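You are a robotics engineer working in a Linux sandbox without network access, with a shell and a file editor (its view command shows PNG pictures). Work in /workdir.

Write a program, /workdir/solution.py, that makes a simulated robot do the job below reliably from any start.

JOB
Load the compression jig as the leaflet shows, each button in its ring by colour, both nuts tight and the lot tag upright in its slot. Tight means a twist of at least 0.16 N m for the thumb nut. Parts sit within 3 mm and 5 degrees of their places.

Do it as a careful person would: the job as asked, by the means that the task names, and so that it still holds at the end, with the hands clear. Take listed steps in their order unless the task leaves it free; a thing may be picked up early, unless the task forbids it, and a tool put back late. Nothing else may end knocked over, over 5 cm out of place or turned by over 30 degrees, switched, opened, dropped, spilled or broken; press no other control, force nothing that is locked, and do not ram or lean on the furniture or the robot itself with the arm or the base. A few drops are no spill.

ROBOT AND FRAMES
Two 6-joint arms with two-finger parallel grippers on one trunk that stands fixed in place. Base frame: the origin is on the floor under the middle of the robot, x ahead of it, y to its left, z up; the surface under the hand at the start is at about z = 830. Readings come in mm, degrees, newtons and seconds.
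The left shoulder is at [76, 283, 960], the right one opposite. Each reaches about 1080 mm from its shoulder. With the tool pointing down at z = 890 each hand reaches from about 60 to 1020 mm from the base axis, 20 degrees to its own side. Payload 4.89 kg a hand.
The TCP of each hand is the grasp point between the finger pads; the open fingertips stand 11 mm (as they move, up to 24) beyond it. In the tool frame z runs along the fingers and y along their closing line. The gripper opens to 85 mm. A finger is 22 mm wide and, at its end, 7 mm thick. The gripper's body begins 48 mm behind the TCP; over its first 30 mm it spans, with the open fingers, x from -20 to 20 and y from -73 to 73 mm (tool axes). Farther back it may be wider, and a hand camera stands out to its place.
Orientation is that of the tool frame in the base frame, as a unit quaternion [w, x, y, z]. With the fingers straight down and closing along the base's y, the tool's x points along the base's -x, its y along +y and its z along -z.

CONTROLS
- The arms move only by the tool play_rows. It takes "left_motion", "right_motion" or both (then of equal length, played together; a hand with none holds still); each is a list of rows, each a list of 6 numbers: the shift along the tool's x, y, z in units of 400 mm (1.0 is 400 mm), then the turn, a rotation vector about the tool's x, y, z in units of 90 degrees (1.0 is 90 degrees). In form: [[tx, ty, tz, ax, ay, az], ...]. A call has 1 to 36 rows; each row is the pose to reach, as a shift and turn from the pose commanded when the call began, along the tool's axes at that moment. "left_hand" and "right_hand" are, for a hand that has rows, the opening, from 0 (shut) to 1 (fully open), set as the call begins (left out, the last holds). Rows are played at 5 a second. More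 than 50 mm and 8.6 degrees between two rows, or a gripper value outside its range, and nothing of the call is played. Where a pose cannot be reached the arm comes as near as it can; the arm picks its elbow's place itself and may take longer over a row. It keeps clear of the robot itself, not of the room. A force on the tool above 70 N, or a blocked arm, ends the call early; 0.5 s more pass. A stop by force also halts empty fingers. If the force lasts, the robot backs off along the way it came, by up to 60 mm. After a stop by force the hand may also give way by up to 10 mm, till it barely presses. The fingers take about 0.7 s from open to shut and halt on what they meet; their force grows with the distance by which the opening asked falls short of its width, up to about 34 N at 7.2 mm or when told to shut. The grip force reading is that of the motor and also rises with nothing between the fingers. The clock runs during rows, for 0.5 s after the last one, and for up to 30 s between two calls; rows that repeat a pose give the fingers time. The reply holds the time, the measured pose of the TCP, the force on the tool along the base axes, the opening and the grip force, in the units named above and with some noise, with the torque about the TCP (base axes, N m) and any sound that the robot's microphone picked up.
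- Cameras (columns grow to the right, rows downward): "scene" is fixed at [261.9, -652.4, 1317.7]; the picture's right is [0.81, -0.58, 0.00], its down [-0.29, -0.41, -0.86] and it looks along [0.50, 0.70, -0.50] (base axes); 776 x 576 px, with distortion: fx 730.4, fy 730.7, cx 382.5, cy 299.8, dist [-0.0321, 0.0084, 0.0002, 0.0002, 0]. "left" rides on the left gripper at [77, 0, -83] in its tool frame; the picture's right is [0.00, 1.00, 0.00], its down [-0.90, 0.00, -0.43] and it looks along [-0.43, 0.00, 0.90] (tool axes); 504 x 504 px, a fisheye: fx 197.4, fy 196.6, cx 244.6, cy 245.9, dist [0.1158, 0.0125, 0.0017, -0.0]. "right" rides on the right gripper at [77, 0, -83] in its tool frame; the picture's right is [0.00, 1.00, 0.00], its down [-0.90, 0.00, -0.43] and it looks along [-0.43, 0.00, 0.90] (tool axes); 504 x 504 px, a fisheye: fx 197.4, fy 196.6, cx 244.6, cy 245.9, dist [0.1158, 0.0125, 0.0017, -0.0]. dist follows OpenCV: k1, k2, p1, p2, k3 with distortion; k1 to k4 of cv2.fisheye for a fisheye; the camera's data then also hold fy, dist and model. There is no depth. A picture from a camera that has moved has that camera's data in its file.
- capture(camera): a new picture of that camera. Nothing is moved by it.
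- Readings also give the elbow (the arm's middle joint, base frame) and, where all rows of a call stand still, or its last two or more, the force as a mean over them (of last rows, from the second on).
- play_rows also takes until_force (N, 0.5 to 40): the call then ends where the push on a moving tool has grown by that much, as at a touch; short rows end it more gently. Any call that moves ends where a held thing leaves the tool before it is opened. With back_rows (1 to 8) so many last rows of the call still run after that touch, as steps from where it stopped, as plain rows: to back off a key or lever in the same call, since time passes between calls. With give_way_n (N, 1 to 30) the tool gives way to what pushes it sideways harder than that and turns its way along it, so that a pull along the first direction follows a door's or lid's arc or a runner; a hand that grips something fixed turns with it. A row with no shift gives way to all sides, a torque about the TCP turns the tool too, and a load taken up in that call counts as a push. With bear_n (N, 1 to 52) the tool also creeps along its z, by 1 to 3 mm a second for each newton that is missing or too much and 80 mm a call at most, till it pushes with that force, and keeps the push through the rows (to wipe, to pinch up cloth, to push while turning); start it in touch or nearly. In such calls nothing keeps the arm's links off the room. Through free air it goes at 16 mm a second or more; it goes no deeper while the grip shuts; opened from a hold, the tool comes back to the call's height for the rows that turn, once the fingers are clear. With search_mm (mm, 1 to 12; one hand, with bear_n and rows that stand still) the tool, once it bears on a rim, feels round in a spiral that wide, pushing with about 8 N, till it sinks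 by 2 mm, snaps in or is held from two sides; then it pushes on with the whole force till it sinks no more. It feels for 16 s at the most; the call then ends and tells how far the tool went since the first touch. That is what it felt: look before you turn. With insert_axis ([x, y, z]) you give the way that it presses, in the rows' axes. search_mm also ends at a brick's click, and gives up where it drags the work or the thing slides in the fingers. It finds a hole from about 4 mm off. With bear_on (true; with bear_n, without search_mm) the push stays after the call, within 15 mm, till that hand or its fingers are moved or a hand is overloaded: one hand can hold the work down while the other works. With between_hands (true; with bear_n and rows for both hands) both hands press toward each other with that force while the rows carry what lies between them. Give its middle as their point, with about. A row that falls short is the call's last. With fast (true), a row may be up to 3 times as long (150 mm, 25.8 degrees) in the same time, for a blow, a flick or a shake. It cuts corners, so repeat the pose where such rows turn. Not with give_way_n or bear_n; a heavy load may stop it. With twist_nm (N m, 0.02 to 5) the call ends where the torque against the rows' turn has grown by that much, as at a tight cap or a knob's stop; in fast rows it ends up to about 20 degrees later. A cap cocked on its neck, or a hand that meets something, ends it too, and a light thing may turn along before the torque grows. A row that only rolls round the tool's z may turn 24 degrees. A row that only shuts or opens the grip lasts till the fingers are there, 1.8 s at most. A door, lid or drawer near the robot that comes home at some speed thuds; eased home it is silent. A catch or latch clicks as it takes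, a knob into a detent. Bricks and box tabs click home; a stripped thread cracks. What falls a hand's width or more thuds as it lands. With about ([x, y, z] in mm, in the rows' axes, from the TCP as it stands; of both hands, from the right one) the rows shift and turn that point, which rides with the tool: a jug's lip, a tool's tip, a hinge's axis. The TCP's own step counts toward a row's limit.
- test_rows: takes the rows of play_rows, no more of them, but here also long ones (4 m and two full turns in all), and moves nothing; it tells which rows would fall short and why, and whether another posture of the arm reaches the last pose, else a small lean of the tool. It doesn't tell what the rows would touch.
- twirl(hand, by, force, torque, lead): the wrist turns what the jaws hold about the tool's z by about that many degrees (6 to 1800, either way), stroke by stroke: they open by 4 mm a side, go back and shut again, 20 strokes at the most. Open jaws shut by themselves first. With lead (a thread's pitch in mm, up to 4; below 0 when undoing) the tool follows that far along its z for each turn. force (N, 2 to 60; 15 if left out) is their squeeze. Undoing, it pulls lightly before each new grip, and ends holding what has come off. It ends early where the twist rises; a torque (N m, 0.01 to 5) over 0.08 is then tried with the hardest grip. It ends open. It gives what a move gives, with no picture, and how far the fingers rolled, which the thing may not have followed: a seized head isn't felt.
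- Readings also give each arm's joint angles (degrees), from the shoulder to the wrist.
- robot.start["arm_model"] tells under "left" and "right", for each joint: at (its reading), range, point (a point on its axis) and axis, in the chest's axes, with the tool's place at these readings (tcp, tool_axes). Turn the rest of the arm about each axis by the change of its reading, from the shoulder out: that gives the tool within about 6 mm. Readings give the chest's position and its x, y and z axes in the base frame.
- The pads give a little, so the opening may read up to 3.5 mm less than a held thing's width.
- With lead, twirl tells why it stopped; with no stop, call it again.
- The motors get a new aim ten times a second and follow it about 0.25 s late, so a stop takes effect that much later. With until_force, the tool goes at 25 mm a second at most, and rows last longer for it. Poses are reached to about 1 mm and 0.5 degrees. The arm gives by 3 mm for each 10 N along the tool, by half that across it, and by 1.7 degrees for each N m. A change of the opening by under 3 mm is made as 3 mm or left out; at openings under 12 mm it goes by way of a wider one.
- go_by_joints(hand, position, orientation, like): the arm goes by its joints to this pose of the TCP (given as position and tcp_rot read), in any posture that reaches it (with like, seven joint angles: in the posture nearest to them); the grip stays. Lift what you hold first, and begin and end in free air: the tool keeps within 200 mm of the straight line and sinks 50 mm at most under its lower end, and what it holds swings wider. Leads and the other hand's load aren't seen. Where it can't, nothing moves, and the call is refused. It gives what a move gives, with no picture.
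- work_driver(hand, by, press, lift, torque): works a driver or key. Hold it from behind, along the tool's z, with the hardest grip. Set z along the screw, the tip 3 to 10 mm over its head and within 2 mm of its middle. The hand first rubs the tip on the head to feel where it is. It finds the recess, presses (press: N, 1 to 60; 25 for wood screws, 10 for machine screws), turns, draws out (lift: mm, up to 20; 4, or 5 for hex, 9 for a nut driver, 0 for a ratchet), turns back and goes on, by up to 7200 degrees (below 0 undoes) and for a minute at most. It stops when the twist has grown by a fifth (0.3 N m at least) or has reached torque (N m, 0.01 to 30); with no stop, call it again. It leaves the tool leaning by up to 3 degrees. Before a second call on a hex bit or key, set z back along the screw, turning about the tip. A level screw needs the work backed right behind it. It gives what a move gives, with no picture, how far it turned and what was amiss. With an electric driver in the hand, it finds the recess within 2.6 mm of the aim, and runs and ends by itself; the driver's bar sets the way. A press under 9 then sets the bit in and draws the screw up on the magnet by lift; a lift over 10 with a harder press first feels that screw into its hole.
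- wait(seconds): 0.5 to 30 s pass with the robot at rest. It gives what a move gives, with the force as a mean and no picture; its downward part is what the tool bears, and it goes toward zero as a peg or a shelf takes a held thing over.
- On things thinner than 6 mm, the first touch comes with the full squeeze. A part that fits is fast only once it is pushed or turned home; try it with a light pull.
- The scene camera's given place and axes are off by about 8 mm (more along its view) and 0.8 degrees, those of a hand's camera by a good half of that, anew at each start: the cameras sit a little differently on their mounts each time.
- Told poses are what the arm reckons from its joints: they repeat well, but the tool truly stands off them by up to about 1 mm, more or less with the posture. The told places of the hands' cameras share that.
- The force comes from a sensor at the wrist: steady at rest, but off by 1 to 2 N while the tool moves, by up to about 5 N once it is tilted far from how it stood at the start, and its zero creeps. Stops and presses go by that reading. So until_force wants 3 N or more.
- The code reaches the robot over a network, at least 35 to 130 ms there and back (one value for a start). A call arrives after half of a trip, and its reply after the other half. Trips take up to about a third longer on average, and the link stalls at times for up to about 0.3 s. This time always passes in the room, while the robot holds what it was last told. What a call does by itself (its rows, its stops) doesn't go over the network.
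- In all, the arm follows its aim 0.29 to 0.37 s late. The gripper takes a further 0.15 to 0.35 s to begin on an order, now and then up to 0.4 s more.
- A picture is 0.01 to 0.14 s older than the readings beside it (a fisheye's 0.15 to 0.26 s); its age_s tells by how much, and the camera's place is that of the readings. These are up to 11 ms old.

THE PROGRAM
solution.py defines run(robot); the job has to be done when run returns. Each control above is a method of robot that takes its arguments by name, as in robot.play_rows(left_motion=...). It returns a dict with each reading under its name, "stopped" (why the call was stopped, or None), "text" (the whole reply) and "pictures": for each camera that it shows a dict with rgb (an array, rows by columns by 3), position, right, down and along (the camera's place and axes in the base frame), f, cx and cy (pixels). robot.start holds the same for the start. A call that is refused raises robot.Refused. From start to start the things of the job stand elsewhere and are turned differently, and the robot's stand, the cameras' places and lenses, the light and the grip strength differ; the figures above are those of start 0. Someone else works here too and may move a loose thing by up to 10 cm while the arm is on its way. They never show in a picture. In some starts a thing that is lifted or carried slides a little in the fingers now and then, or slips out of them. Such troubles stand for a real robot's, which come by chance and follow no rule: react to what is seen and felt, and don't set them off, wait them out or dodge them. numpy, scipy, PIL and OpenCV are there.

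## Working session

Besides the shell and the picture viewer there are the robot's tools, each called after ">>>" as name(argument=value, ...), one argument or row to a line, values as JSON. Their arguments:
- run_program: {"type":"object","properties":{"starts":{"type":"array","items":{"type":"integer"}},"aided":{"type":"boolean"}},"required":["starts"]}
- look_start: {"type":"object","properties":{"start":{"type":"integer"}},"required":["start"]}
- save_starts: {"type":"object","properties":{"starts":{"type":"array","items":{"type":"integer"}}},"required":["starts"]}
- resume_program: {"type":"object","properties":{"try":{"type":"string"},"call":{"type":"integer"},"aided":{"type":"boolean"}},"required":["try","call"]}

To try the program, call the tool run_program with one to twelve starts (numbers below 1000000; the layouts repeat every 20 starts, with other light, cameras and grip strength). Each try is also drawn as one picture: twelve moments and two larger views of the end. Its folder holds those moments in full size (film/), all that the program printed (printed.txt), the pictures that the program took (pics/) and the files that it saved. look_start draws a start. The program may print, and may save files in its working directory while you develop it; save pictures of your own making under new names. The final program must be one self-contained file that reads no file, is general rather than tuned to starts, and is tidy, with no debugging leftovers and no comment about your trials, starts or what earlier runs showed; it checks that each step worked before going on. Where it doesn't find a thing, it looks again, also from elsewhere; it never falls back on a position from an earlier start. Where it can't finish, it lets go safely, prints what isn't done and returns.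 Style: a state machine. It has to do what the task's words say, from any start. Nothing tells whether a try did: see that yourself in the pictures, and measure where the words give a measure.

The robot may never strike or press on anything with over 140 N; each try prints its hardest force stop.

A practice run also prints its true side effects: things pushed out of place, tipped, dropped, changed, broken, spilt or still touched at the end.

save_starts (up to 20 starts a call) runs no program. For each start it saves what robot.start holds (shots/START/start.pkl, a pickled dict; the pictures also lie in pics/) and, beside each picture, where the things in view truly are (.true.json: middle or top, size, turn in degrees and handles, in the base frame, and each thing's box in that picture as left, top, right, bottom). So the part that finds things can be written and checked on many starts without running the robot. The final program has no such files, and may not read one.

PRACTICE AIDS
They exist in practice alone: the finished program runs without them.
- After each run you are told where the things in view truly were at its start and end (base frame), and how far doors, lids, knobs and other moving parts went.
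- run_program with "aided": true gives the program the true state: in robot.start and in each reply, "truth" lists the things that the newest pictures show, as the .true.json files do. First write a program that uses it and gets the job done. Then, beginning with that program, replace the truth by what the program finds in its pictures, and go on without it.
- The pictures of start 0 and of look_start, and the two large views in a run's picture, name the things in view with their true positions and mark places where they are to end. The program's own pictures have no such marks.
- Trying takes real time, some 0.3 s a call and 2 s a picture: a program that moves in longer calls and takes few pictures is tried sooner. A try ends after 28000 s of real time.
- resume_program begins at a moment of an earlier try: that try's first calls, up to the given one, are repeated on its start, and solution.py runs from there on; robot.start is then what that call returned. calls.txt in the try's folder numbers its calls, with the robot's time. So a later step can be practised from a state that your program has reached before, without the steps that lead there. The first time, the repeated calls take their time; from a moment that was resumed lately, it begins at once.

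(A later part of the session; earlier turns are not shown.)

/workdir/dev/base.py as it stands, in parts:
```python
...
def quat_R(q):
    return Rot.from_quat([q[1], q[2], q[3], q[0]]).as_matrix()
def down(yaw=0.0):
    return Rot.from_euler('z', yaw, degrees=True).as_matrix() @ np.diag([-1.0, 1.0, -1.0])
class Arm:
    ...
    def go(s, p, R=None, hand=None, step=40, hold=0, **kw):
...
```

View /workdir/dev/a.png

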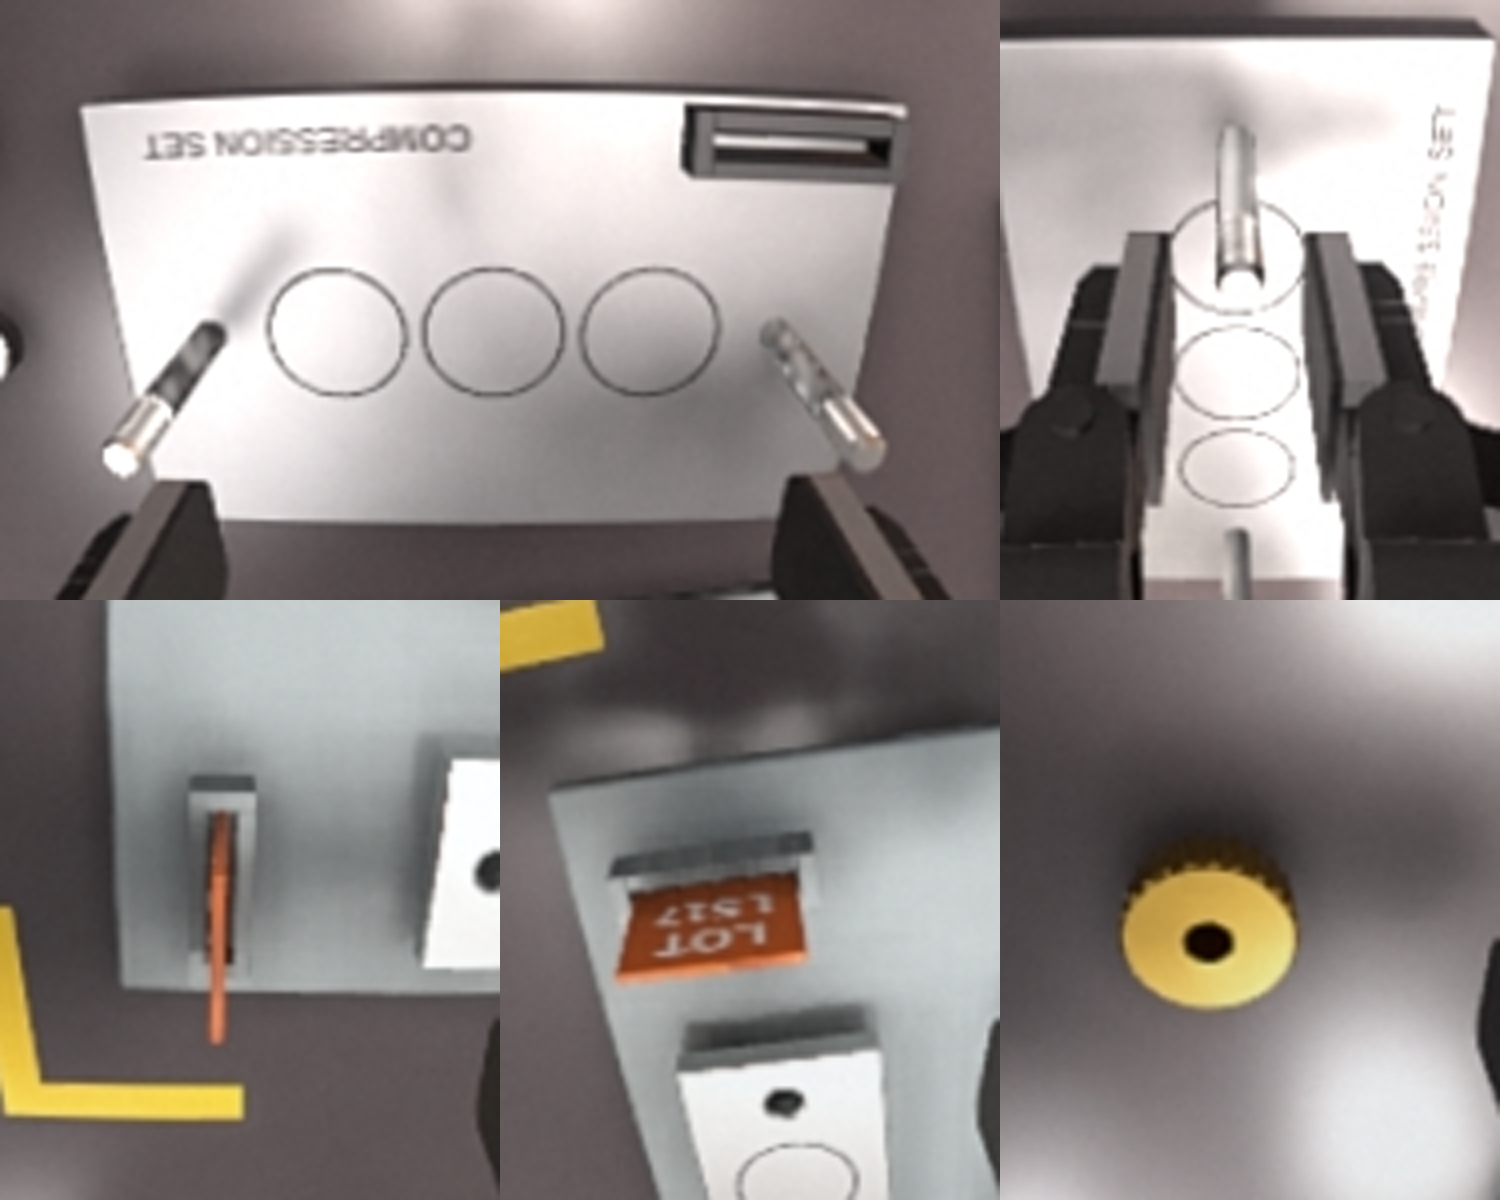

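```bash
cd /workdir; cat > dev/chk.py <<'EOF'
import pickle, numpy as np
from base import *
np.set_printoptions(precision=3,suppress=True,linewidth=200)
for i in range(20):
    s=pickle.load(open(f'../shots/{i}/start.pkl','rb'))
    for h in ['left','right']:
        p=s['pictures'][h]; R=quat_R(s[h+'_tcp_rot'])
        Rc=np.array([p['right'],p['down'],p['along']]).T
        am=s['arm_model'][h]
        print(i,h[0],R.T@(p['position']-s[h+'_position']),(R.T@Rc)[:,2],(R.T@Rc)[:,0],p['f'],p['cx'],p['cy'],p['dist'][:2],p['rgb'].shape[:2],s[h+'_position'],s[h+'_tcp_rot'],am['point'][0], s['chest position'])
EOF
cd dev; python3 chk.py | cut -c1-230 | head -24; python3 -c "
import cv2, numpy as np
ims=[cv2.resize(cv2.imread(f'../shots/{i}/pics/000_left.png')[120:400,20:480],None,fx=.85,fy=.85,interpolation=cv2.INTER_AREA) for i in range(20)]
cv2.imwrite('a.png',np.vstack([np.hstack(ims[i*4:i*4+4]) for i in range(5)]))
"
```

```text
0 l [ 77.301   0.245 -83.7  ] [-0.429 -0.001  0.903] [0.001 1.    0.002] 197.4 244.6 245.9 [0.116 0.013] (504, 504) [536.7, 340.3, 1089.6] [0.0, 0.001, 1.0, 0.0] [60.0, 420.0, 0.0] [0.1, -0.1, 960.0]
0 r [ 77.8  -0.5 -83.6] [-0.43  -0.001  0.903] [-0.     1.     0.001] 197.4 244.6 245.9 [0.116 0.013] (504, 504) [515.0, -220.5, 1177.4] [0.0, 0.0, 1.0, 0.0] [60.0, -420.0, 0.0] [0.1, -0.1, 960.0]
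1 l [ 77.1  -0.9 -83.6] [-0.431  0.001  0.903] [ 0.002  1.    -0.   ] 197.4 244.6 245.9 [0.116 0.013] (504, 504) [615.2, 189.1, 1084.6] [0.0, 0.0, 1.0, 0.0] [60.0, 420.0, 0.0] [-0.0, -0.0, 960.0]
1 r [ 76.266  -0.417 -83.65 ] [-0.431  0.001  0.902] [ 0.002  1.    -0.   ] 197.4 244.6 245.9 [0.116 0.013] (504, 504) [500.1, -254.1, 1173.6] [-0.001, 0.001, 1.0, 0.002] [60.0, -420.0, 0.0] [-0.0, -0.0, 960.0]
2 l [ 77.1  -0.6 -83.6] [-0.43  -0.001  0.903] [-0.001  1.     0.001] 197.4 244.6 245.9 [0.116 0.013] (504, 504) [555.6, 352.8, 1184.7] [0.0, 0.0, 1.0, 0.0] [60.0, 420.0, 0.0] [0.2, 0.0, 960.0]
2 r [ 75.999  -0.504 -83.9  ] [-0.431 -0.001  0.903] [-0.001  1.     0.001] 197.4 244.6 245.9 [0.116 0.013] (504, 504) [537.1, -161.4, 1117.4] [0.0, 0.002, 1.0, 0.0] [60.0, -420.0, 0.0] [0.2, 0.0, 960.0]
3 l [ 76.2   0.8 -83.7] [-0.43   0.002  0.903] [ 0.     1.    -0.002] 197.4 244.6 245.9 [0.116 0.013] (504, 504) [530.1, 181.8, 1178.7] [0.0, 0.0, 1.0, 0.0] [60.0, 420.0, 0.0] [0.0, 0.1, 960.0]
3 r [ 77.368   0.6   -84.045] [-0.432  0.001  0.902] [-0.001  1.    -0.001] 197.4 244.6 245.9 [0.116 0.013] (504, 504) [516.1, -218.9, 1135.3] [-0.001, 0.0, 1.0, 0.0] [60.0, -420.0, 0.0] [0.0, 0.1, 960.0]
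4 l [ 77.468   0.7   -83.945] [-0.431 -0.002  0.902] [-0.     1.     0.002] 197.4 244.6 245.9 [0.116 0.013] (504, 504) [525.0, 195.7, 1171.0] [-0.001, 0.0, 1.0, 0.0] [60.0, 420.0, 0.0] [0.1, 0.0, 960.1]
4 r [ 78.032  -0.244 -84.256] [-0.431 -0.002  0.902] [0.001 1.    0.002] 197.4 244.6 245.9 [0.116 0.013] (504, 504) [506.6, -240.4, 1103.2] [0.001, -0.001, 1.0, 0.0] [60.0, -420.0, 0.0] [0.1, 0.0, 960.1]
5 l [ 76.9  -0.4 -83.8] [-0.431  0.     0.902] [0.001 1.    0.   ] 197.4 244.6 245.9 [0.116 0.013] (504, 504) [529.3, 184.2, 1090.9] [0.0, 0.0, 1.0, 0.0] [60.0, 420.0, 0.0] [0.2, -0.2, 960.0]
5 r [ 75.901  -0.548 -84.   ] [-0.431  0.001  0.902] [ 0.     1.    -0.001] 197.4 244.6 245.9 [0.116 0.013] (504, 504) [489.5, -272.6, 1179.1] [0.0, -0.001, 1.0, 0.0] [60.0, -420.0, 0.0] [0.2, -0.2, 960.0]
6 l [ 76.166  -0.815 -84.104] [-0.432  0.001  0.902] [ 0.001  1.    -0.001] 197.4 244.6 245.9 [0.116 0.013] (504, 504) [584.1, 283.0, 1095.2] [0.002, -0.001, 1.0, -0.001] [60.0, 420.0, 0.0] [-0.1, 0.1, 959.9]
6 r [ 75.9   0.  -84.2] [-0.431 -0.001  0.902] [-0.001  1.     0.   ] 197.4 244.6 245.9 [0.116 0.013] (504, 504) [503.8, -245.6, 1141.8] [0.0, 0.0, 1.0, 0.0] [60.0, -420.0, 0.0] [-0.1, 0.1, 959.9]
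7 l [ 73.942  -0.2   -79.048] [-0.429  0.001  0.903] [-0.001  1.    -0.001] 197.4 244.6 245.9 [0.116 0.013] (504, 504) [528.6, 187.6, 1176.7] [0.001, 0.0, 1.0, 0.0] [60.0, 420.0, 0.0] [-0.2, -0.3, 959.8]
7 r [ 76.068   0.2   -83.748] [-0.431  0.001  0.903] [ 0.     1.    -0.001] 197.4 244.6 245.9 [0.116 0.013] (504, 504) [487.6, -276.6, 1149.8] [-0.001, 0.0, 1.0, 0.0] [60.0, -420.0, 0.0] [-0.2, -0.3, 959.8]
8 l [ 77.3  -0.6 -83.6] [-0.43  -0.     0.903] [-0.  1.  0.] 197.4 244.6 245.9 [0.116 0.013] (504, 504) [644.1, 235.5, 1086.4] [0.0, 0.0, 1.0, 0.0] [60.0, 420.0, 0.0] [-0.2, 0.0, 960.2]
8 r [ 76.3  -0.6 -84. ] [-0.431  0.     0.903] [0. 1. 0.] 197.4 244.6 245.9 [0.116 0.013] (504, 504) [536.8, -161.7, 1167.3] [0.0, 0.0, 1.0, 0.0] [60.0, -420.0, 0.0] [-0.2, 0.0, 960.2]
9 l [ 77.433  -0.033 -83.355] [-0.429 -0.001  0.903] [0.001 1.    0.001] 197.4 244.6 245.9 [0.116 0.013] (504, 504) [583.3, 276.3, 1177.9] [0.001, 0.0, 1.0, 0.001] [60.0, 420.0, 0.0] [-0.1, 0.1, 960.0]
9 r [ 77.1    -0.568 -84.199] [-0.43   0.     0.903] [0. 1. 0.] 197.4 244.6 245.9 [0.116 0.013] (504, 504) [534.7, -169.9, 1104.1] [0.0, 0.0, 1.0, -0.001] [60.0, -420.0, 0.0] [-0.1, 0.1, 960.0]
10 l [ 77.333   0.6   -83.755] [-0.43   0.001  0.903] [-0.001  1.    -0.002] 197.4 244.6 245.9 [0.116 0.013] (504, 504) [549.0, 274.2, 1105.6] [0.001, 0.0, 1.0, 0.0] [60.0, 420.0, 0.0] [-0.1, -0.2, 960.0]
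10 r [ 77.9  -0.2 -84. ] [-0.431  0.002  0.902] [ 0.001  1.    -0.002] 197.4 244.6 245.9 [0.116 0.013] (504, 504) [582.7, -276.5, 1164.0] [0.0, 0.0, 1.0, 0.0] [60.0, -420.0, 0.0] [-0.1, -0.2, 960.0]
11 l [ 77.07    0.846 -84.046] [-0.432 -0.002  0.902] [-0.001  1.     0.001] 197.4 244.6 245.9 [0.116 0.013] (504, 504) [528.3, 186.3, 1177.3] [-0.001, 0.001, 1.0, 0.0] [60.0, 420.0, 0.0] [0.2, -0.1, 960.0]
11 r [ 77.801   0.313 -84.099] [-0.431 -0.002  0.902] [-0.002  1.     0.001] 197.4 244.6 245.9 [0.116 0.013] (504, 504) [628.8, -248.8, 1081.8] [0.0, 0.001, 1.0, 0.001] [60.0, -420.0, 0.0] [0.2, -0.1, 960.0]
```

View /workdir/dev/a.png

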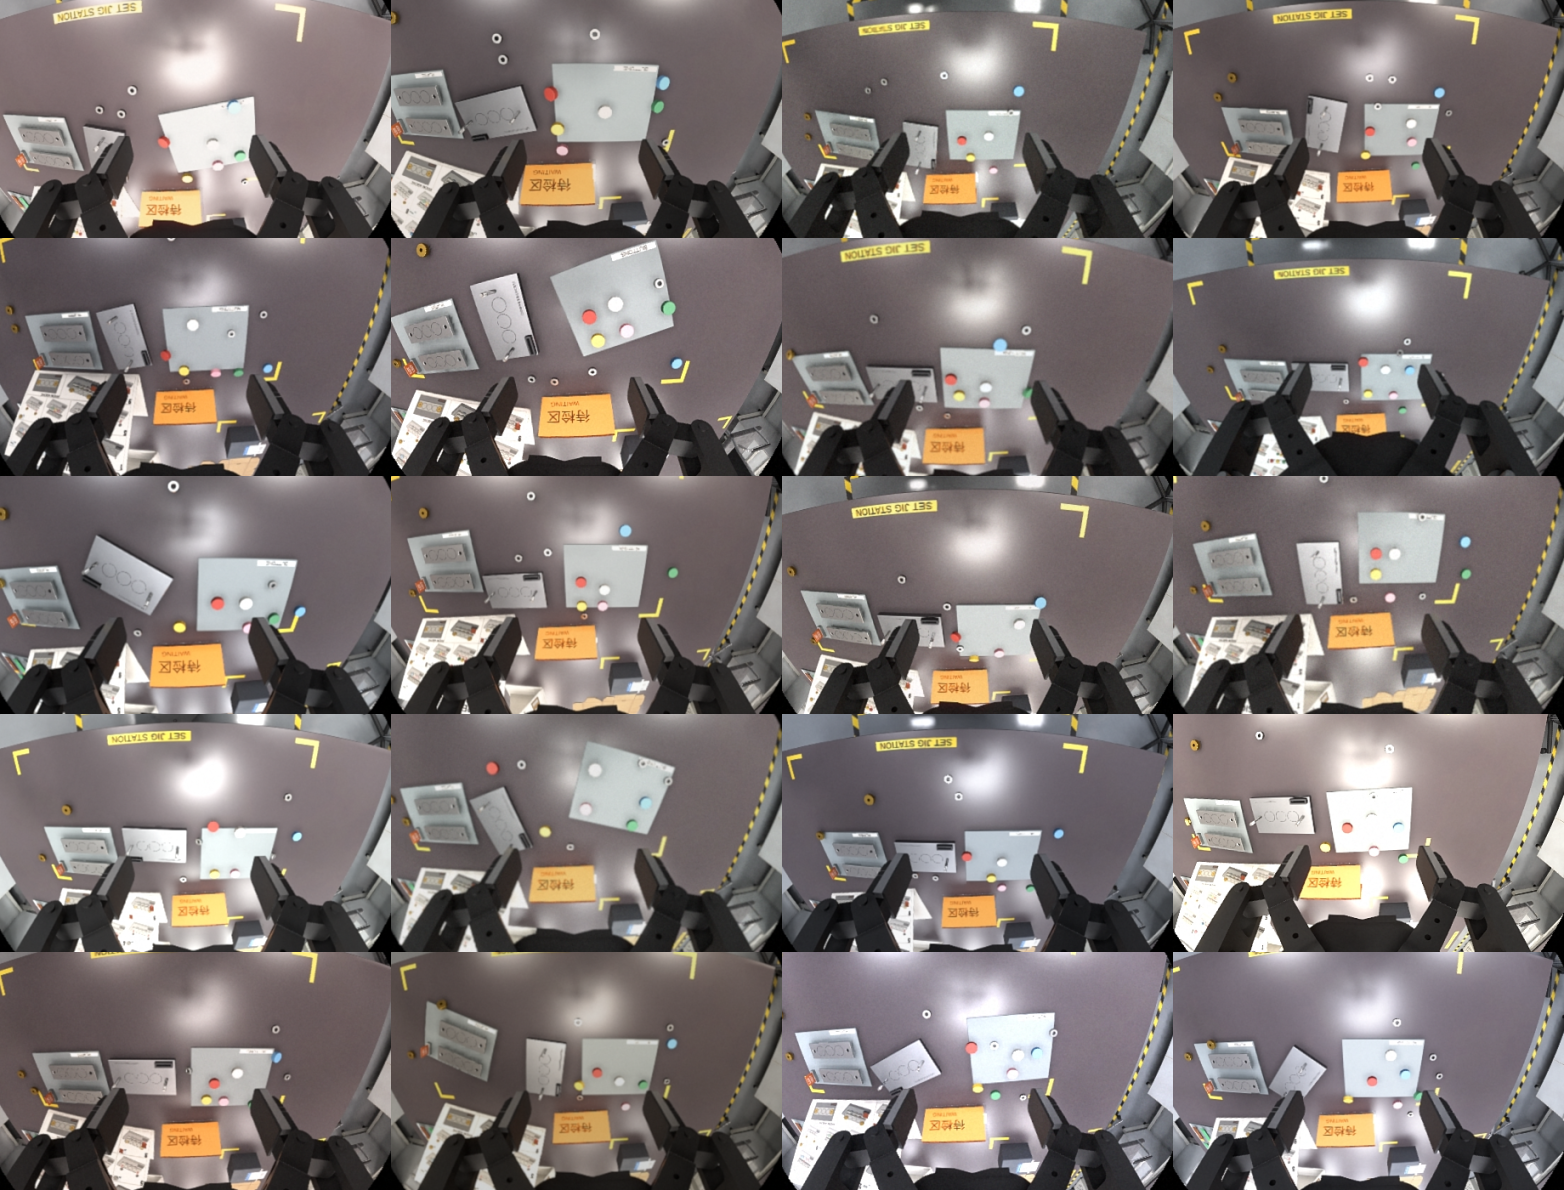

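```bash
cd /workdir/dev; cat > v0.py <<'EOF'
import numpy as np, cv2, json, pickle
from scipy.spatial.transform import Rotation as Rot
from scipy.ndimage import map_coordinates
from scipy.optimize import least_squares
np.set_printoptions(precision=3,suppress=True,linewidth=200)
class V:
    def __init__(s,pic):
        s.pic=pic; s.rgb=np.asarray(pic['rgb']); s.g=s.rgb.astype(np.float32).mean(2)
        R=np.array([pic['right'],pic['down'],pic['along']],float).T
        s.R0=Rot.from_matrix(R).as_matrix(); s.p0=np.array(pic['position'],float); s.set(np.zeros(6))
    def set(s,D):
        s.R=s.R0@Rot.from_rotvec(np.radians(D[3:])).as_matrix(); s.p=s.p0+s.R0@D[:3]; return s
    def proj(s,P):
        q=(np.asarray(P,float)-s.p)@s.R; c=s.pic; k=c['dist']
        if c['model']=='fisheye':
            r=np.hypot(q[...,0],q[...,1])+1e-9; t=np.arctan2(r,q[...,2]); t2=t*t
            m=t*(1+t2*(k[0]+t2*(k[1]+t2*(k[2]+t2*k[3]))))/r
            return np.stack([c['f']*m*q[...,0]+c['cx'],c['fy']*m*q[...,1]+c['cy']],-1)
        x=q[...,0]/q[...,2]; y=q[...,1]/q[...,2]; r2=x*x+y*y; m=1+r2*(k[0]+r2*(k[1]+r2*k[4]))
        return np.stack([c['f']*(x*m+2*k[2]*x*y+k[3]*(r2+2*x*x))+c['cx'],c['fy']*(y*m+k[2]*(r2+2*y*y)+2*k[3]*x*y)+c['cy']],-1)
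    def ortho(s,o,ex,ey,w,h,res):
        a=(np.arange(int(w/res))-(int(w/res)-1)/2)*res; b=(np.arange(int(h/res))-(int(h/res)-1)/2)*res
        P=np.asarray(o,float)+a[None,:,None]*np.asarray(ex)+b[:,None,None]*np.asarray(ey)
        uv=s.proj(P).astype(np.float32)
        return cv2.remap(s.rgb,uv[...,0],uv[...,1],cv2.INTER_CUBIC)
def load(f):
    d=json.load(open(f+'.json')); d['rgb']=cv2.imread(f+'.png')[...,::-1].copy(); return V(d)
def Rz(a): return Rot.from_euler('z',a,degrees=True).as_matrix()
EOF
cat > g1.py <<'EOF'
from v0 import *
vs=[load(f'../runs/004_start0/pics/{n:03d}_left') for n in (4,7,10,14)]
R=Rz(171)
ims=[v.ortho([764,113,846],R[:,0],-R[:,1],220,140,.3) for v in vs]
cv2.imwrite('a.png',np.vstack([np.hstack(ims[:2]),np.hstack(ims[2:])])[...,::-1])
EOF
python3 g1.py
```

```text
(no output)
```

View /workdir/dev/a.png

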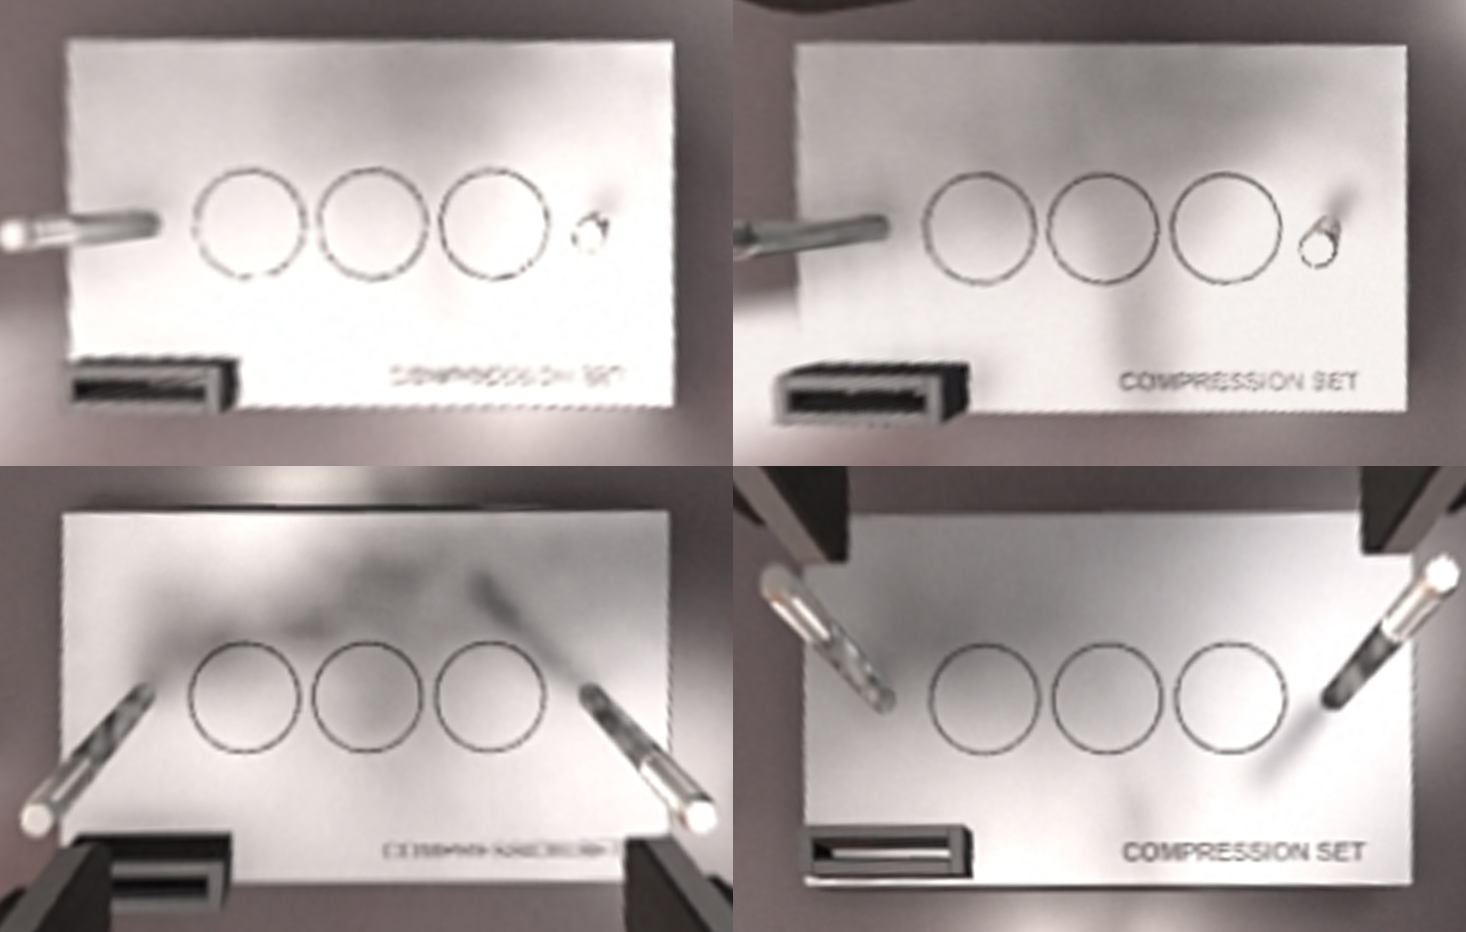

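```bash
cd /workdir
cat dev/base.py > solution.py; cat >> solution.py <<'EOF'

def run(robot):
    A = {h: Arm(robot, h) for h in ('left', 'right')}
    import json
    st = int(os.getcwd().split('start')[-1]) % 20
    T = []
    for c in ['scene', 'left', 'right']:
        for t in json.load(open(f'/workdir/shots/{st}/pics/000_{c}.true.json'))['things']:
            if not any(u['name'] == t['name'] and u['centre'] == t['centre'] for u in T): T.append(t)
    log = []
    def cap(h, tag):
        r = robot.capture(camera=h)
        log.append(dict(hand=h, tag=tag, pic=r['pictures'][h], truth=r.get('truth'), read={k: v for k, v in A[h].r.items() if k.startswith(h)} if h in A else None))
    def reach(h, p):
        return np.hypot(p[0] - 60, p[1] - (420 if h == 'left' else -420))
    L, R = A['left'], A['right']
    R.go([480, -350, 1080], down(0))
    for p in ([520, 420, 1040], [760, 420, 1040], [760, 130, 1040], [520, 130, 1040]):
        L.go(p, down(0), hold=2); cap('left', 'survey')
    jig = [t for t in T if t['name'] == 'compression jig'][0]
    c = np.array(jig['centre'])
    for d, z, y in (((0, 0), 940, 0), ((0, 0), 940, 85), ((0, 0), 940, 0), ((0, 0), 940, -85), ((-50, 50), 990, 0), ((20, -20), 925, 0)):
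        L.go([c[0] + d[0], c[1] + d[1], z], down(y), hold=2); cap('left', 'jig')
    def close(h, t, i):
        a = A[h]; c = np.array(t['centre'])
        pa = np.array([c[0] + 50, c[1], 935])
        pa[0] = min(pa[0], 880)
        if reach(h, pa) > 885: pa[0] = c[0]
        a.go([a.p[0], a.p[1], max(a.p[2], 940)], down(0))
        a.go(pa, down(0), hold=2, hand=0.55); cap(h, ('A', i))
        near = np.hypot(*(c - jig['centre'])[:2]) < 150 or t['name'] in ('lot tag', 'platen')
        a.go([c[0], c[1], 920 if near else 885], down(0), hold=2); cap(h, ('B', i))
        a.go([c[0], c[1], 940], down(0))
    for i, t in enumerate(T):
        if t['name'] in ('steel spacer', 'test button'): close('left', t, i)
    L.go([480, 350, 1080], down(0))
    for p in ([520, -420, 1040], [740, -420, 1040], [740, -130, 1040], [520, -130, 1040]):
        R.go(p, down(0), hold=2); cap('right', 'survey')
    pl = sorted([t for t in T if t['name'] == 'platen'], key=lambda t: t['centre'][0])
    c = np.array(pl[0]['centre'])
    for d, z, y in (((0, 0), 940, 0), ((0, 0), 940, 85), ((0, 0), 940, 0), ((0, 0), 940, -85), ((-50, -50), 990, 0), ((60, 0), 925, 0)):
        R.go([c[0] + d[0], c[1] + d[1], z], down(y), hold=2); cap('right', 'platen')
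    for i, t in enumerate(T):
        if t['name'] in ('thumb nut', 'lot tag'): close('right', t, i)
    R.go([480, -350, 1080], down(0))
    r = robot.capture(camera='scene')
    pickle.dump(dict(log=log, T=T, start={k: v for k, v in robot.start.items()}, scene=r['pictures']['scene']), open('log.pkl', 'wb'))
EOF
sed -i "s/^        print('go', s.name.*/        if r['stopped'] or np.linalg.norm(s.p - p) > 3: print('go', s.name, np.round(p, 1), s.p, r['stopped'])/" solution.py; cp solution.py dev/collect1.py; df -h /workdir | tail -1
```

```text
/dev/vda        252G  1.5G   80G   2% /
```

>>> run_program(
  starts=[15,12],
  aided=true,
)

```text
start 15: the program ran to its end; ended at 135 s after 122 calls; force stops 0; side effects: none; picture: runs/005_start15/film.png
truly, at the start (base frame, mm): compression jig middle [630.0, -50.0, 865.0], turned -90.0 degrees; steel spacer middle [577.0, 203.0, 843.0], turned -176.0 degrees; steel spacer middle [461.0, 239.0, 835.0], turned -14.0 degrees; test button middle [743.0, 209.0, 844.0], turned -110.0 degrees; test button middle [638.0, 200.0, 844.0], turned 127.0 degrees; test button middle [666.0, 274.0, 844.0], turned -135.0 degrees; platen middle [634.0, -288.0, 850.0], turned -94.0 degrees; steel spacer middle [760.0, -19.0, 835.0], turned 89.0 degrees; steel spacer middle [414.0, -78.0, 835.0], turned -1.0 degrees; test button middle [667.0, 134.0, 844.0], turned -86.0 degrees; test button middle [736.0, 64.0, 836.0], turned -25.0 degrees; test button middle [779.0, 301.0, 836.0], turned 92.0 degrees; platen middle [722.0, -295.0, 850.0], turned -94.0 degrees; lot tag middle [720.0, -420.0, 859.0], turned -4.0 degrees; thumb nut middle [407.0, -300.0, 838.0], turned 73.0 degrees; thumb nut middle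 [648.0, -447.0, 842.0], turned 94.0 degrees
truly, at the end (base frame, mm): compression jig middle [630.0, -50.0, 865.0], turned -90.0 degrees; steel spacer middle [577.0, 203.0, 843.0], turned -176.0 degrees; steel spacer middle [461.0, 239.0, 835.0], turned -14.0 degrees; test button middle [743.0, 209.0, 844.0], turned -110.0 degrees; test button middle [638.0, 200.0, 844.0], turned 127.0 degrees; test button middle [666.0, 274.0, 844.0], turned -135.0 degrees; platen middle [634.0, -288.0, 850.0], turned -94.0 degrees; steel spacer middle [760.0, -19.0, 835.0], turned 89.0 degrees; steel spacer middle [414.0, -78.0, 835.0], turned -1.0 degrees; test button middle [667.0, 134.0, 844.0], turned -86.0 degrees; test button middle [736.0, 64.0, 836.0], turned -25.0 degrees; test button middle [779.0, 301.0, 836.0], turned 92.0 degrees; platen middle [722.0, -295.0, 850.0], turned -94.0 degrees; lot tag middle [720.0, -420.0, 859.0], turned -4.0 degrees; thumb nut middle [407.0, -300.0, 838.0], turned 73.0 degrees; thumb nut middle [648.0, -447.0, 842.0], turned 94.0 degrees

start 12: the program ran to its end; ended at 147 s after 122 calls; force stops 0; side effects: none; picture: runs/005_start12/film.png
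truly, at the start (base frame, mm): compression jig middle [649.0, -2.0, 865.0], turned 88.0 degrees; steel spacer middle [503.0, 361.0, 835.0], turned 114.0 degrees; steel spacer middle [694.0, 358.0, 839.0], turned 155.0 degrees; test button middle [754.0, 240.0, 844.0], turned -90.0 degrees; test button middle [604.0, 235.0, 844.0], turned 162.0 degrees; test button middle [624.0, 422.0, 836.0], turned 142.0 degrees; platen middle [654.0, -230.0, 850.0], turned -90.0 degrees; steel spacer middle [636.0, 124.0, 839.0], turned -1.0 degrees; steel spacer middle [786.0, 76.0, 835.0], turned -127.0 degrees; test button middle [589.0, 160.0, 842.0], turned 50.0 degrees; test button middle [754.0, 175.0, 844.0], turned -90.0 degrees; test button middle [817.0, 369.0, 836.0], turned 168.0 degrees; platen middle [742.0, -230.0, 850.0], turned -90.0 degrees; lot tag middle [750.0, -355.0, 859.0], turned 0.0 degrees; thumb nut middle [536.0, -258.0, 838.0], turned 145.0 degrees; thumb nut middle [722.0, -447.0, 838.0], turned 162.0 degrees
truly, at the end (base frame, mm): compression jig middle [649.0, -2.0, 865.0], turned 88.0 degrees; steel spacer middle [503.0, 361.0, 835.0], turned 114.0 degrees; steel spacer middle [694.0, 358.0, 839.0], turned 155.0 degrees; test button middle [754.0, 240.0, 844.0], turned -90.0 degrees; test button middle [604.0, 235.0, 844.0], turned 162.0 degrees; test button middle [624.0, 422.0, 836.0], turned 142.0 degrees; platen middle [654.0, -230.0, 850.0], turned -90.0 degrees; steel spacer middle [636.0, 124.0, 839.0], turned -1.0 degrees; steel spacer middle [786.0, 76.0, 835.0], turned -127.0 degrees; test button middle [589.0, 160.0, 842.0], turned 50.0 degrees; test button middle [754.0, 175.0, 844.0], turned -90.0 degrees; test button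 middle [817.0, 369.0, 836.0], turned 168.0 degrees; platen middle [742.0, -230.0, 850.0], turned -90.0 degrees; lot tag middle [750.0, -355.0, 859.0], turned 0.0 degrees; thumb nut middle [536.0, -258.0, 838.0], turned 145.0 degrees; thumb nut middle [722.0, -447.0, 838.0], turned 162.0 degrees
```

```bash
cd /workdir; du -sh runs/*
```

```text
5.3M	runs/002_start0
5.0M	runs/003_start0
26M	runs/004_start0
58M	runs/005_start12
59M	runs/005_start15
```

```bash
cd /workdir/dev; cat ../runs/005_start1*/printed.txt; cat > s1.py <<'EOF'
from v0 import *
import sys
rows=[]
for run in sys.argv[1:]:
    D=pickle.load(open(f'../runs/{run}/log.pkl','rb'))
    A=[];B=[]
    for e in D['log']:
        if e['tag'][0] in 'AB':
            t=D['T'][e['tag'][1]]; v=V(e['pic']); u=v.proj(t['centre']).round().astype(int)
            c=cv2.resize(v.rgb[u[1]-30:u[1]+30,u[0]-30:u[0]+30],(120,120),interpolation=cv2.INTER_CUBIC)
            (A if e['tag'][0]=='A' else B).append(c)
    rows+=[np.hstack(A),np.hstack(B)]
    S=[e['pic']['rgb'][40:400,57:447] for e in D['log'] if e['tag']=='survey']
    rows.append(np.hstack([S[1],S[2],S[3],S[6]]))
cv2.imwrite('a.png',np.vstack(rows)[...,::-1])
EOF
python3 s1.py 005_start15 005_start12
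```

```text
(no output)
```

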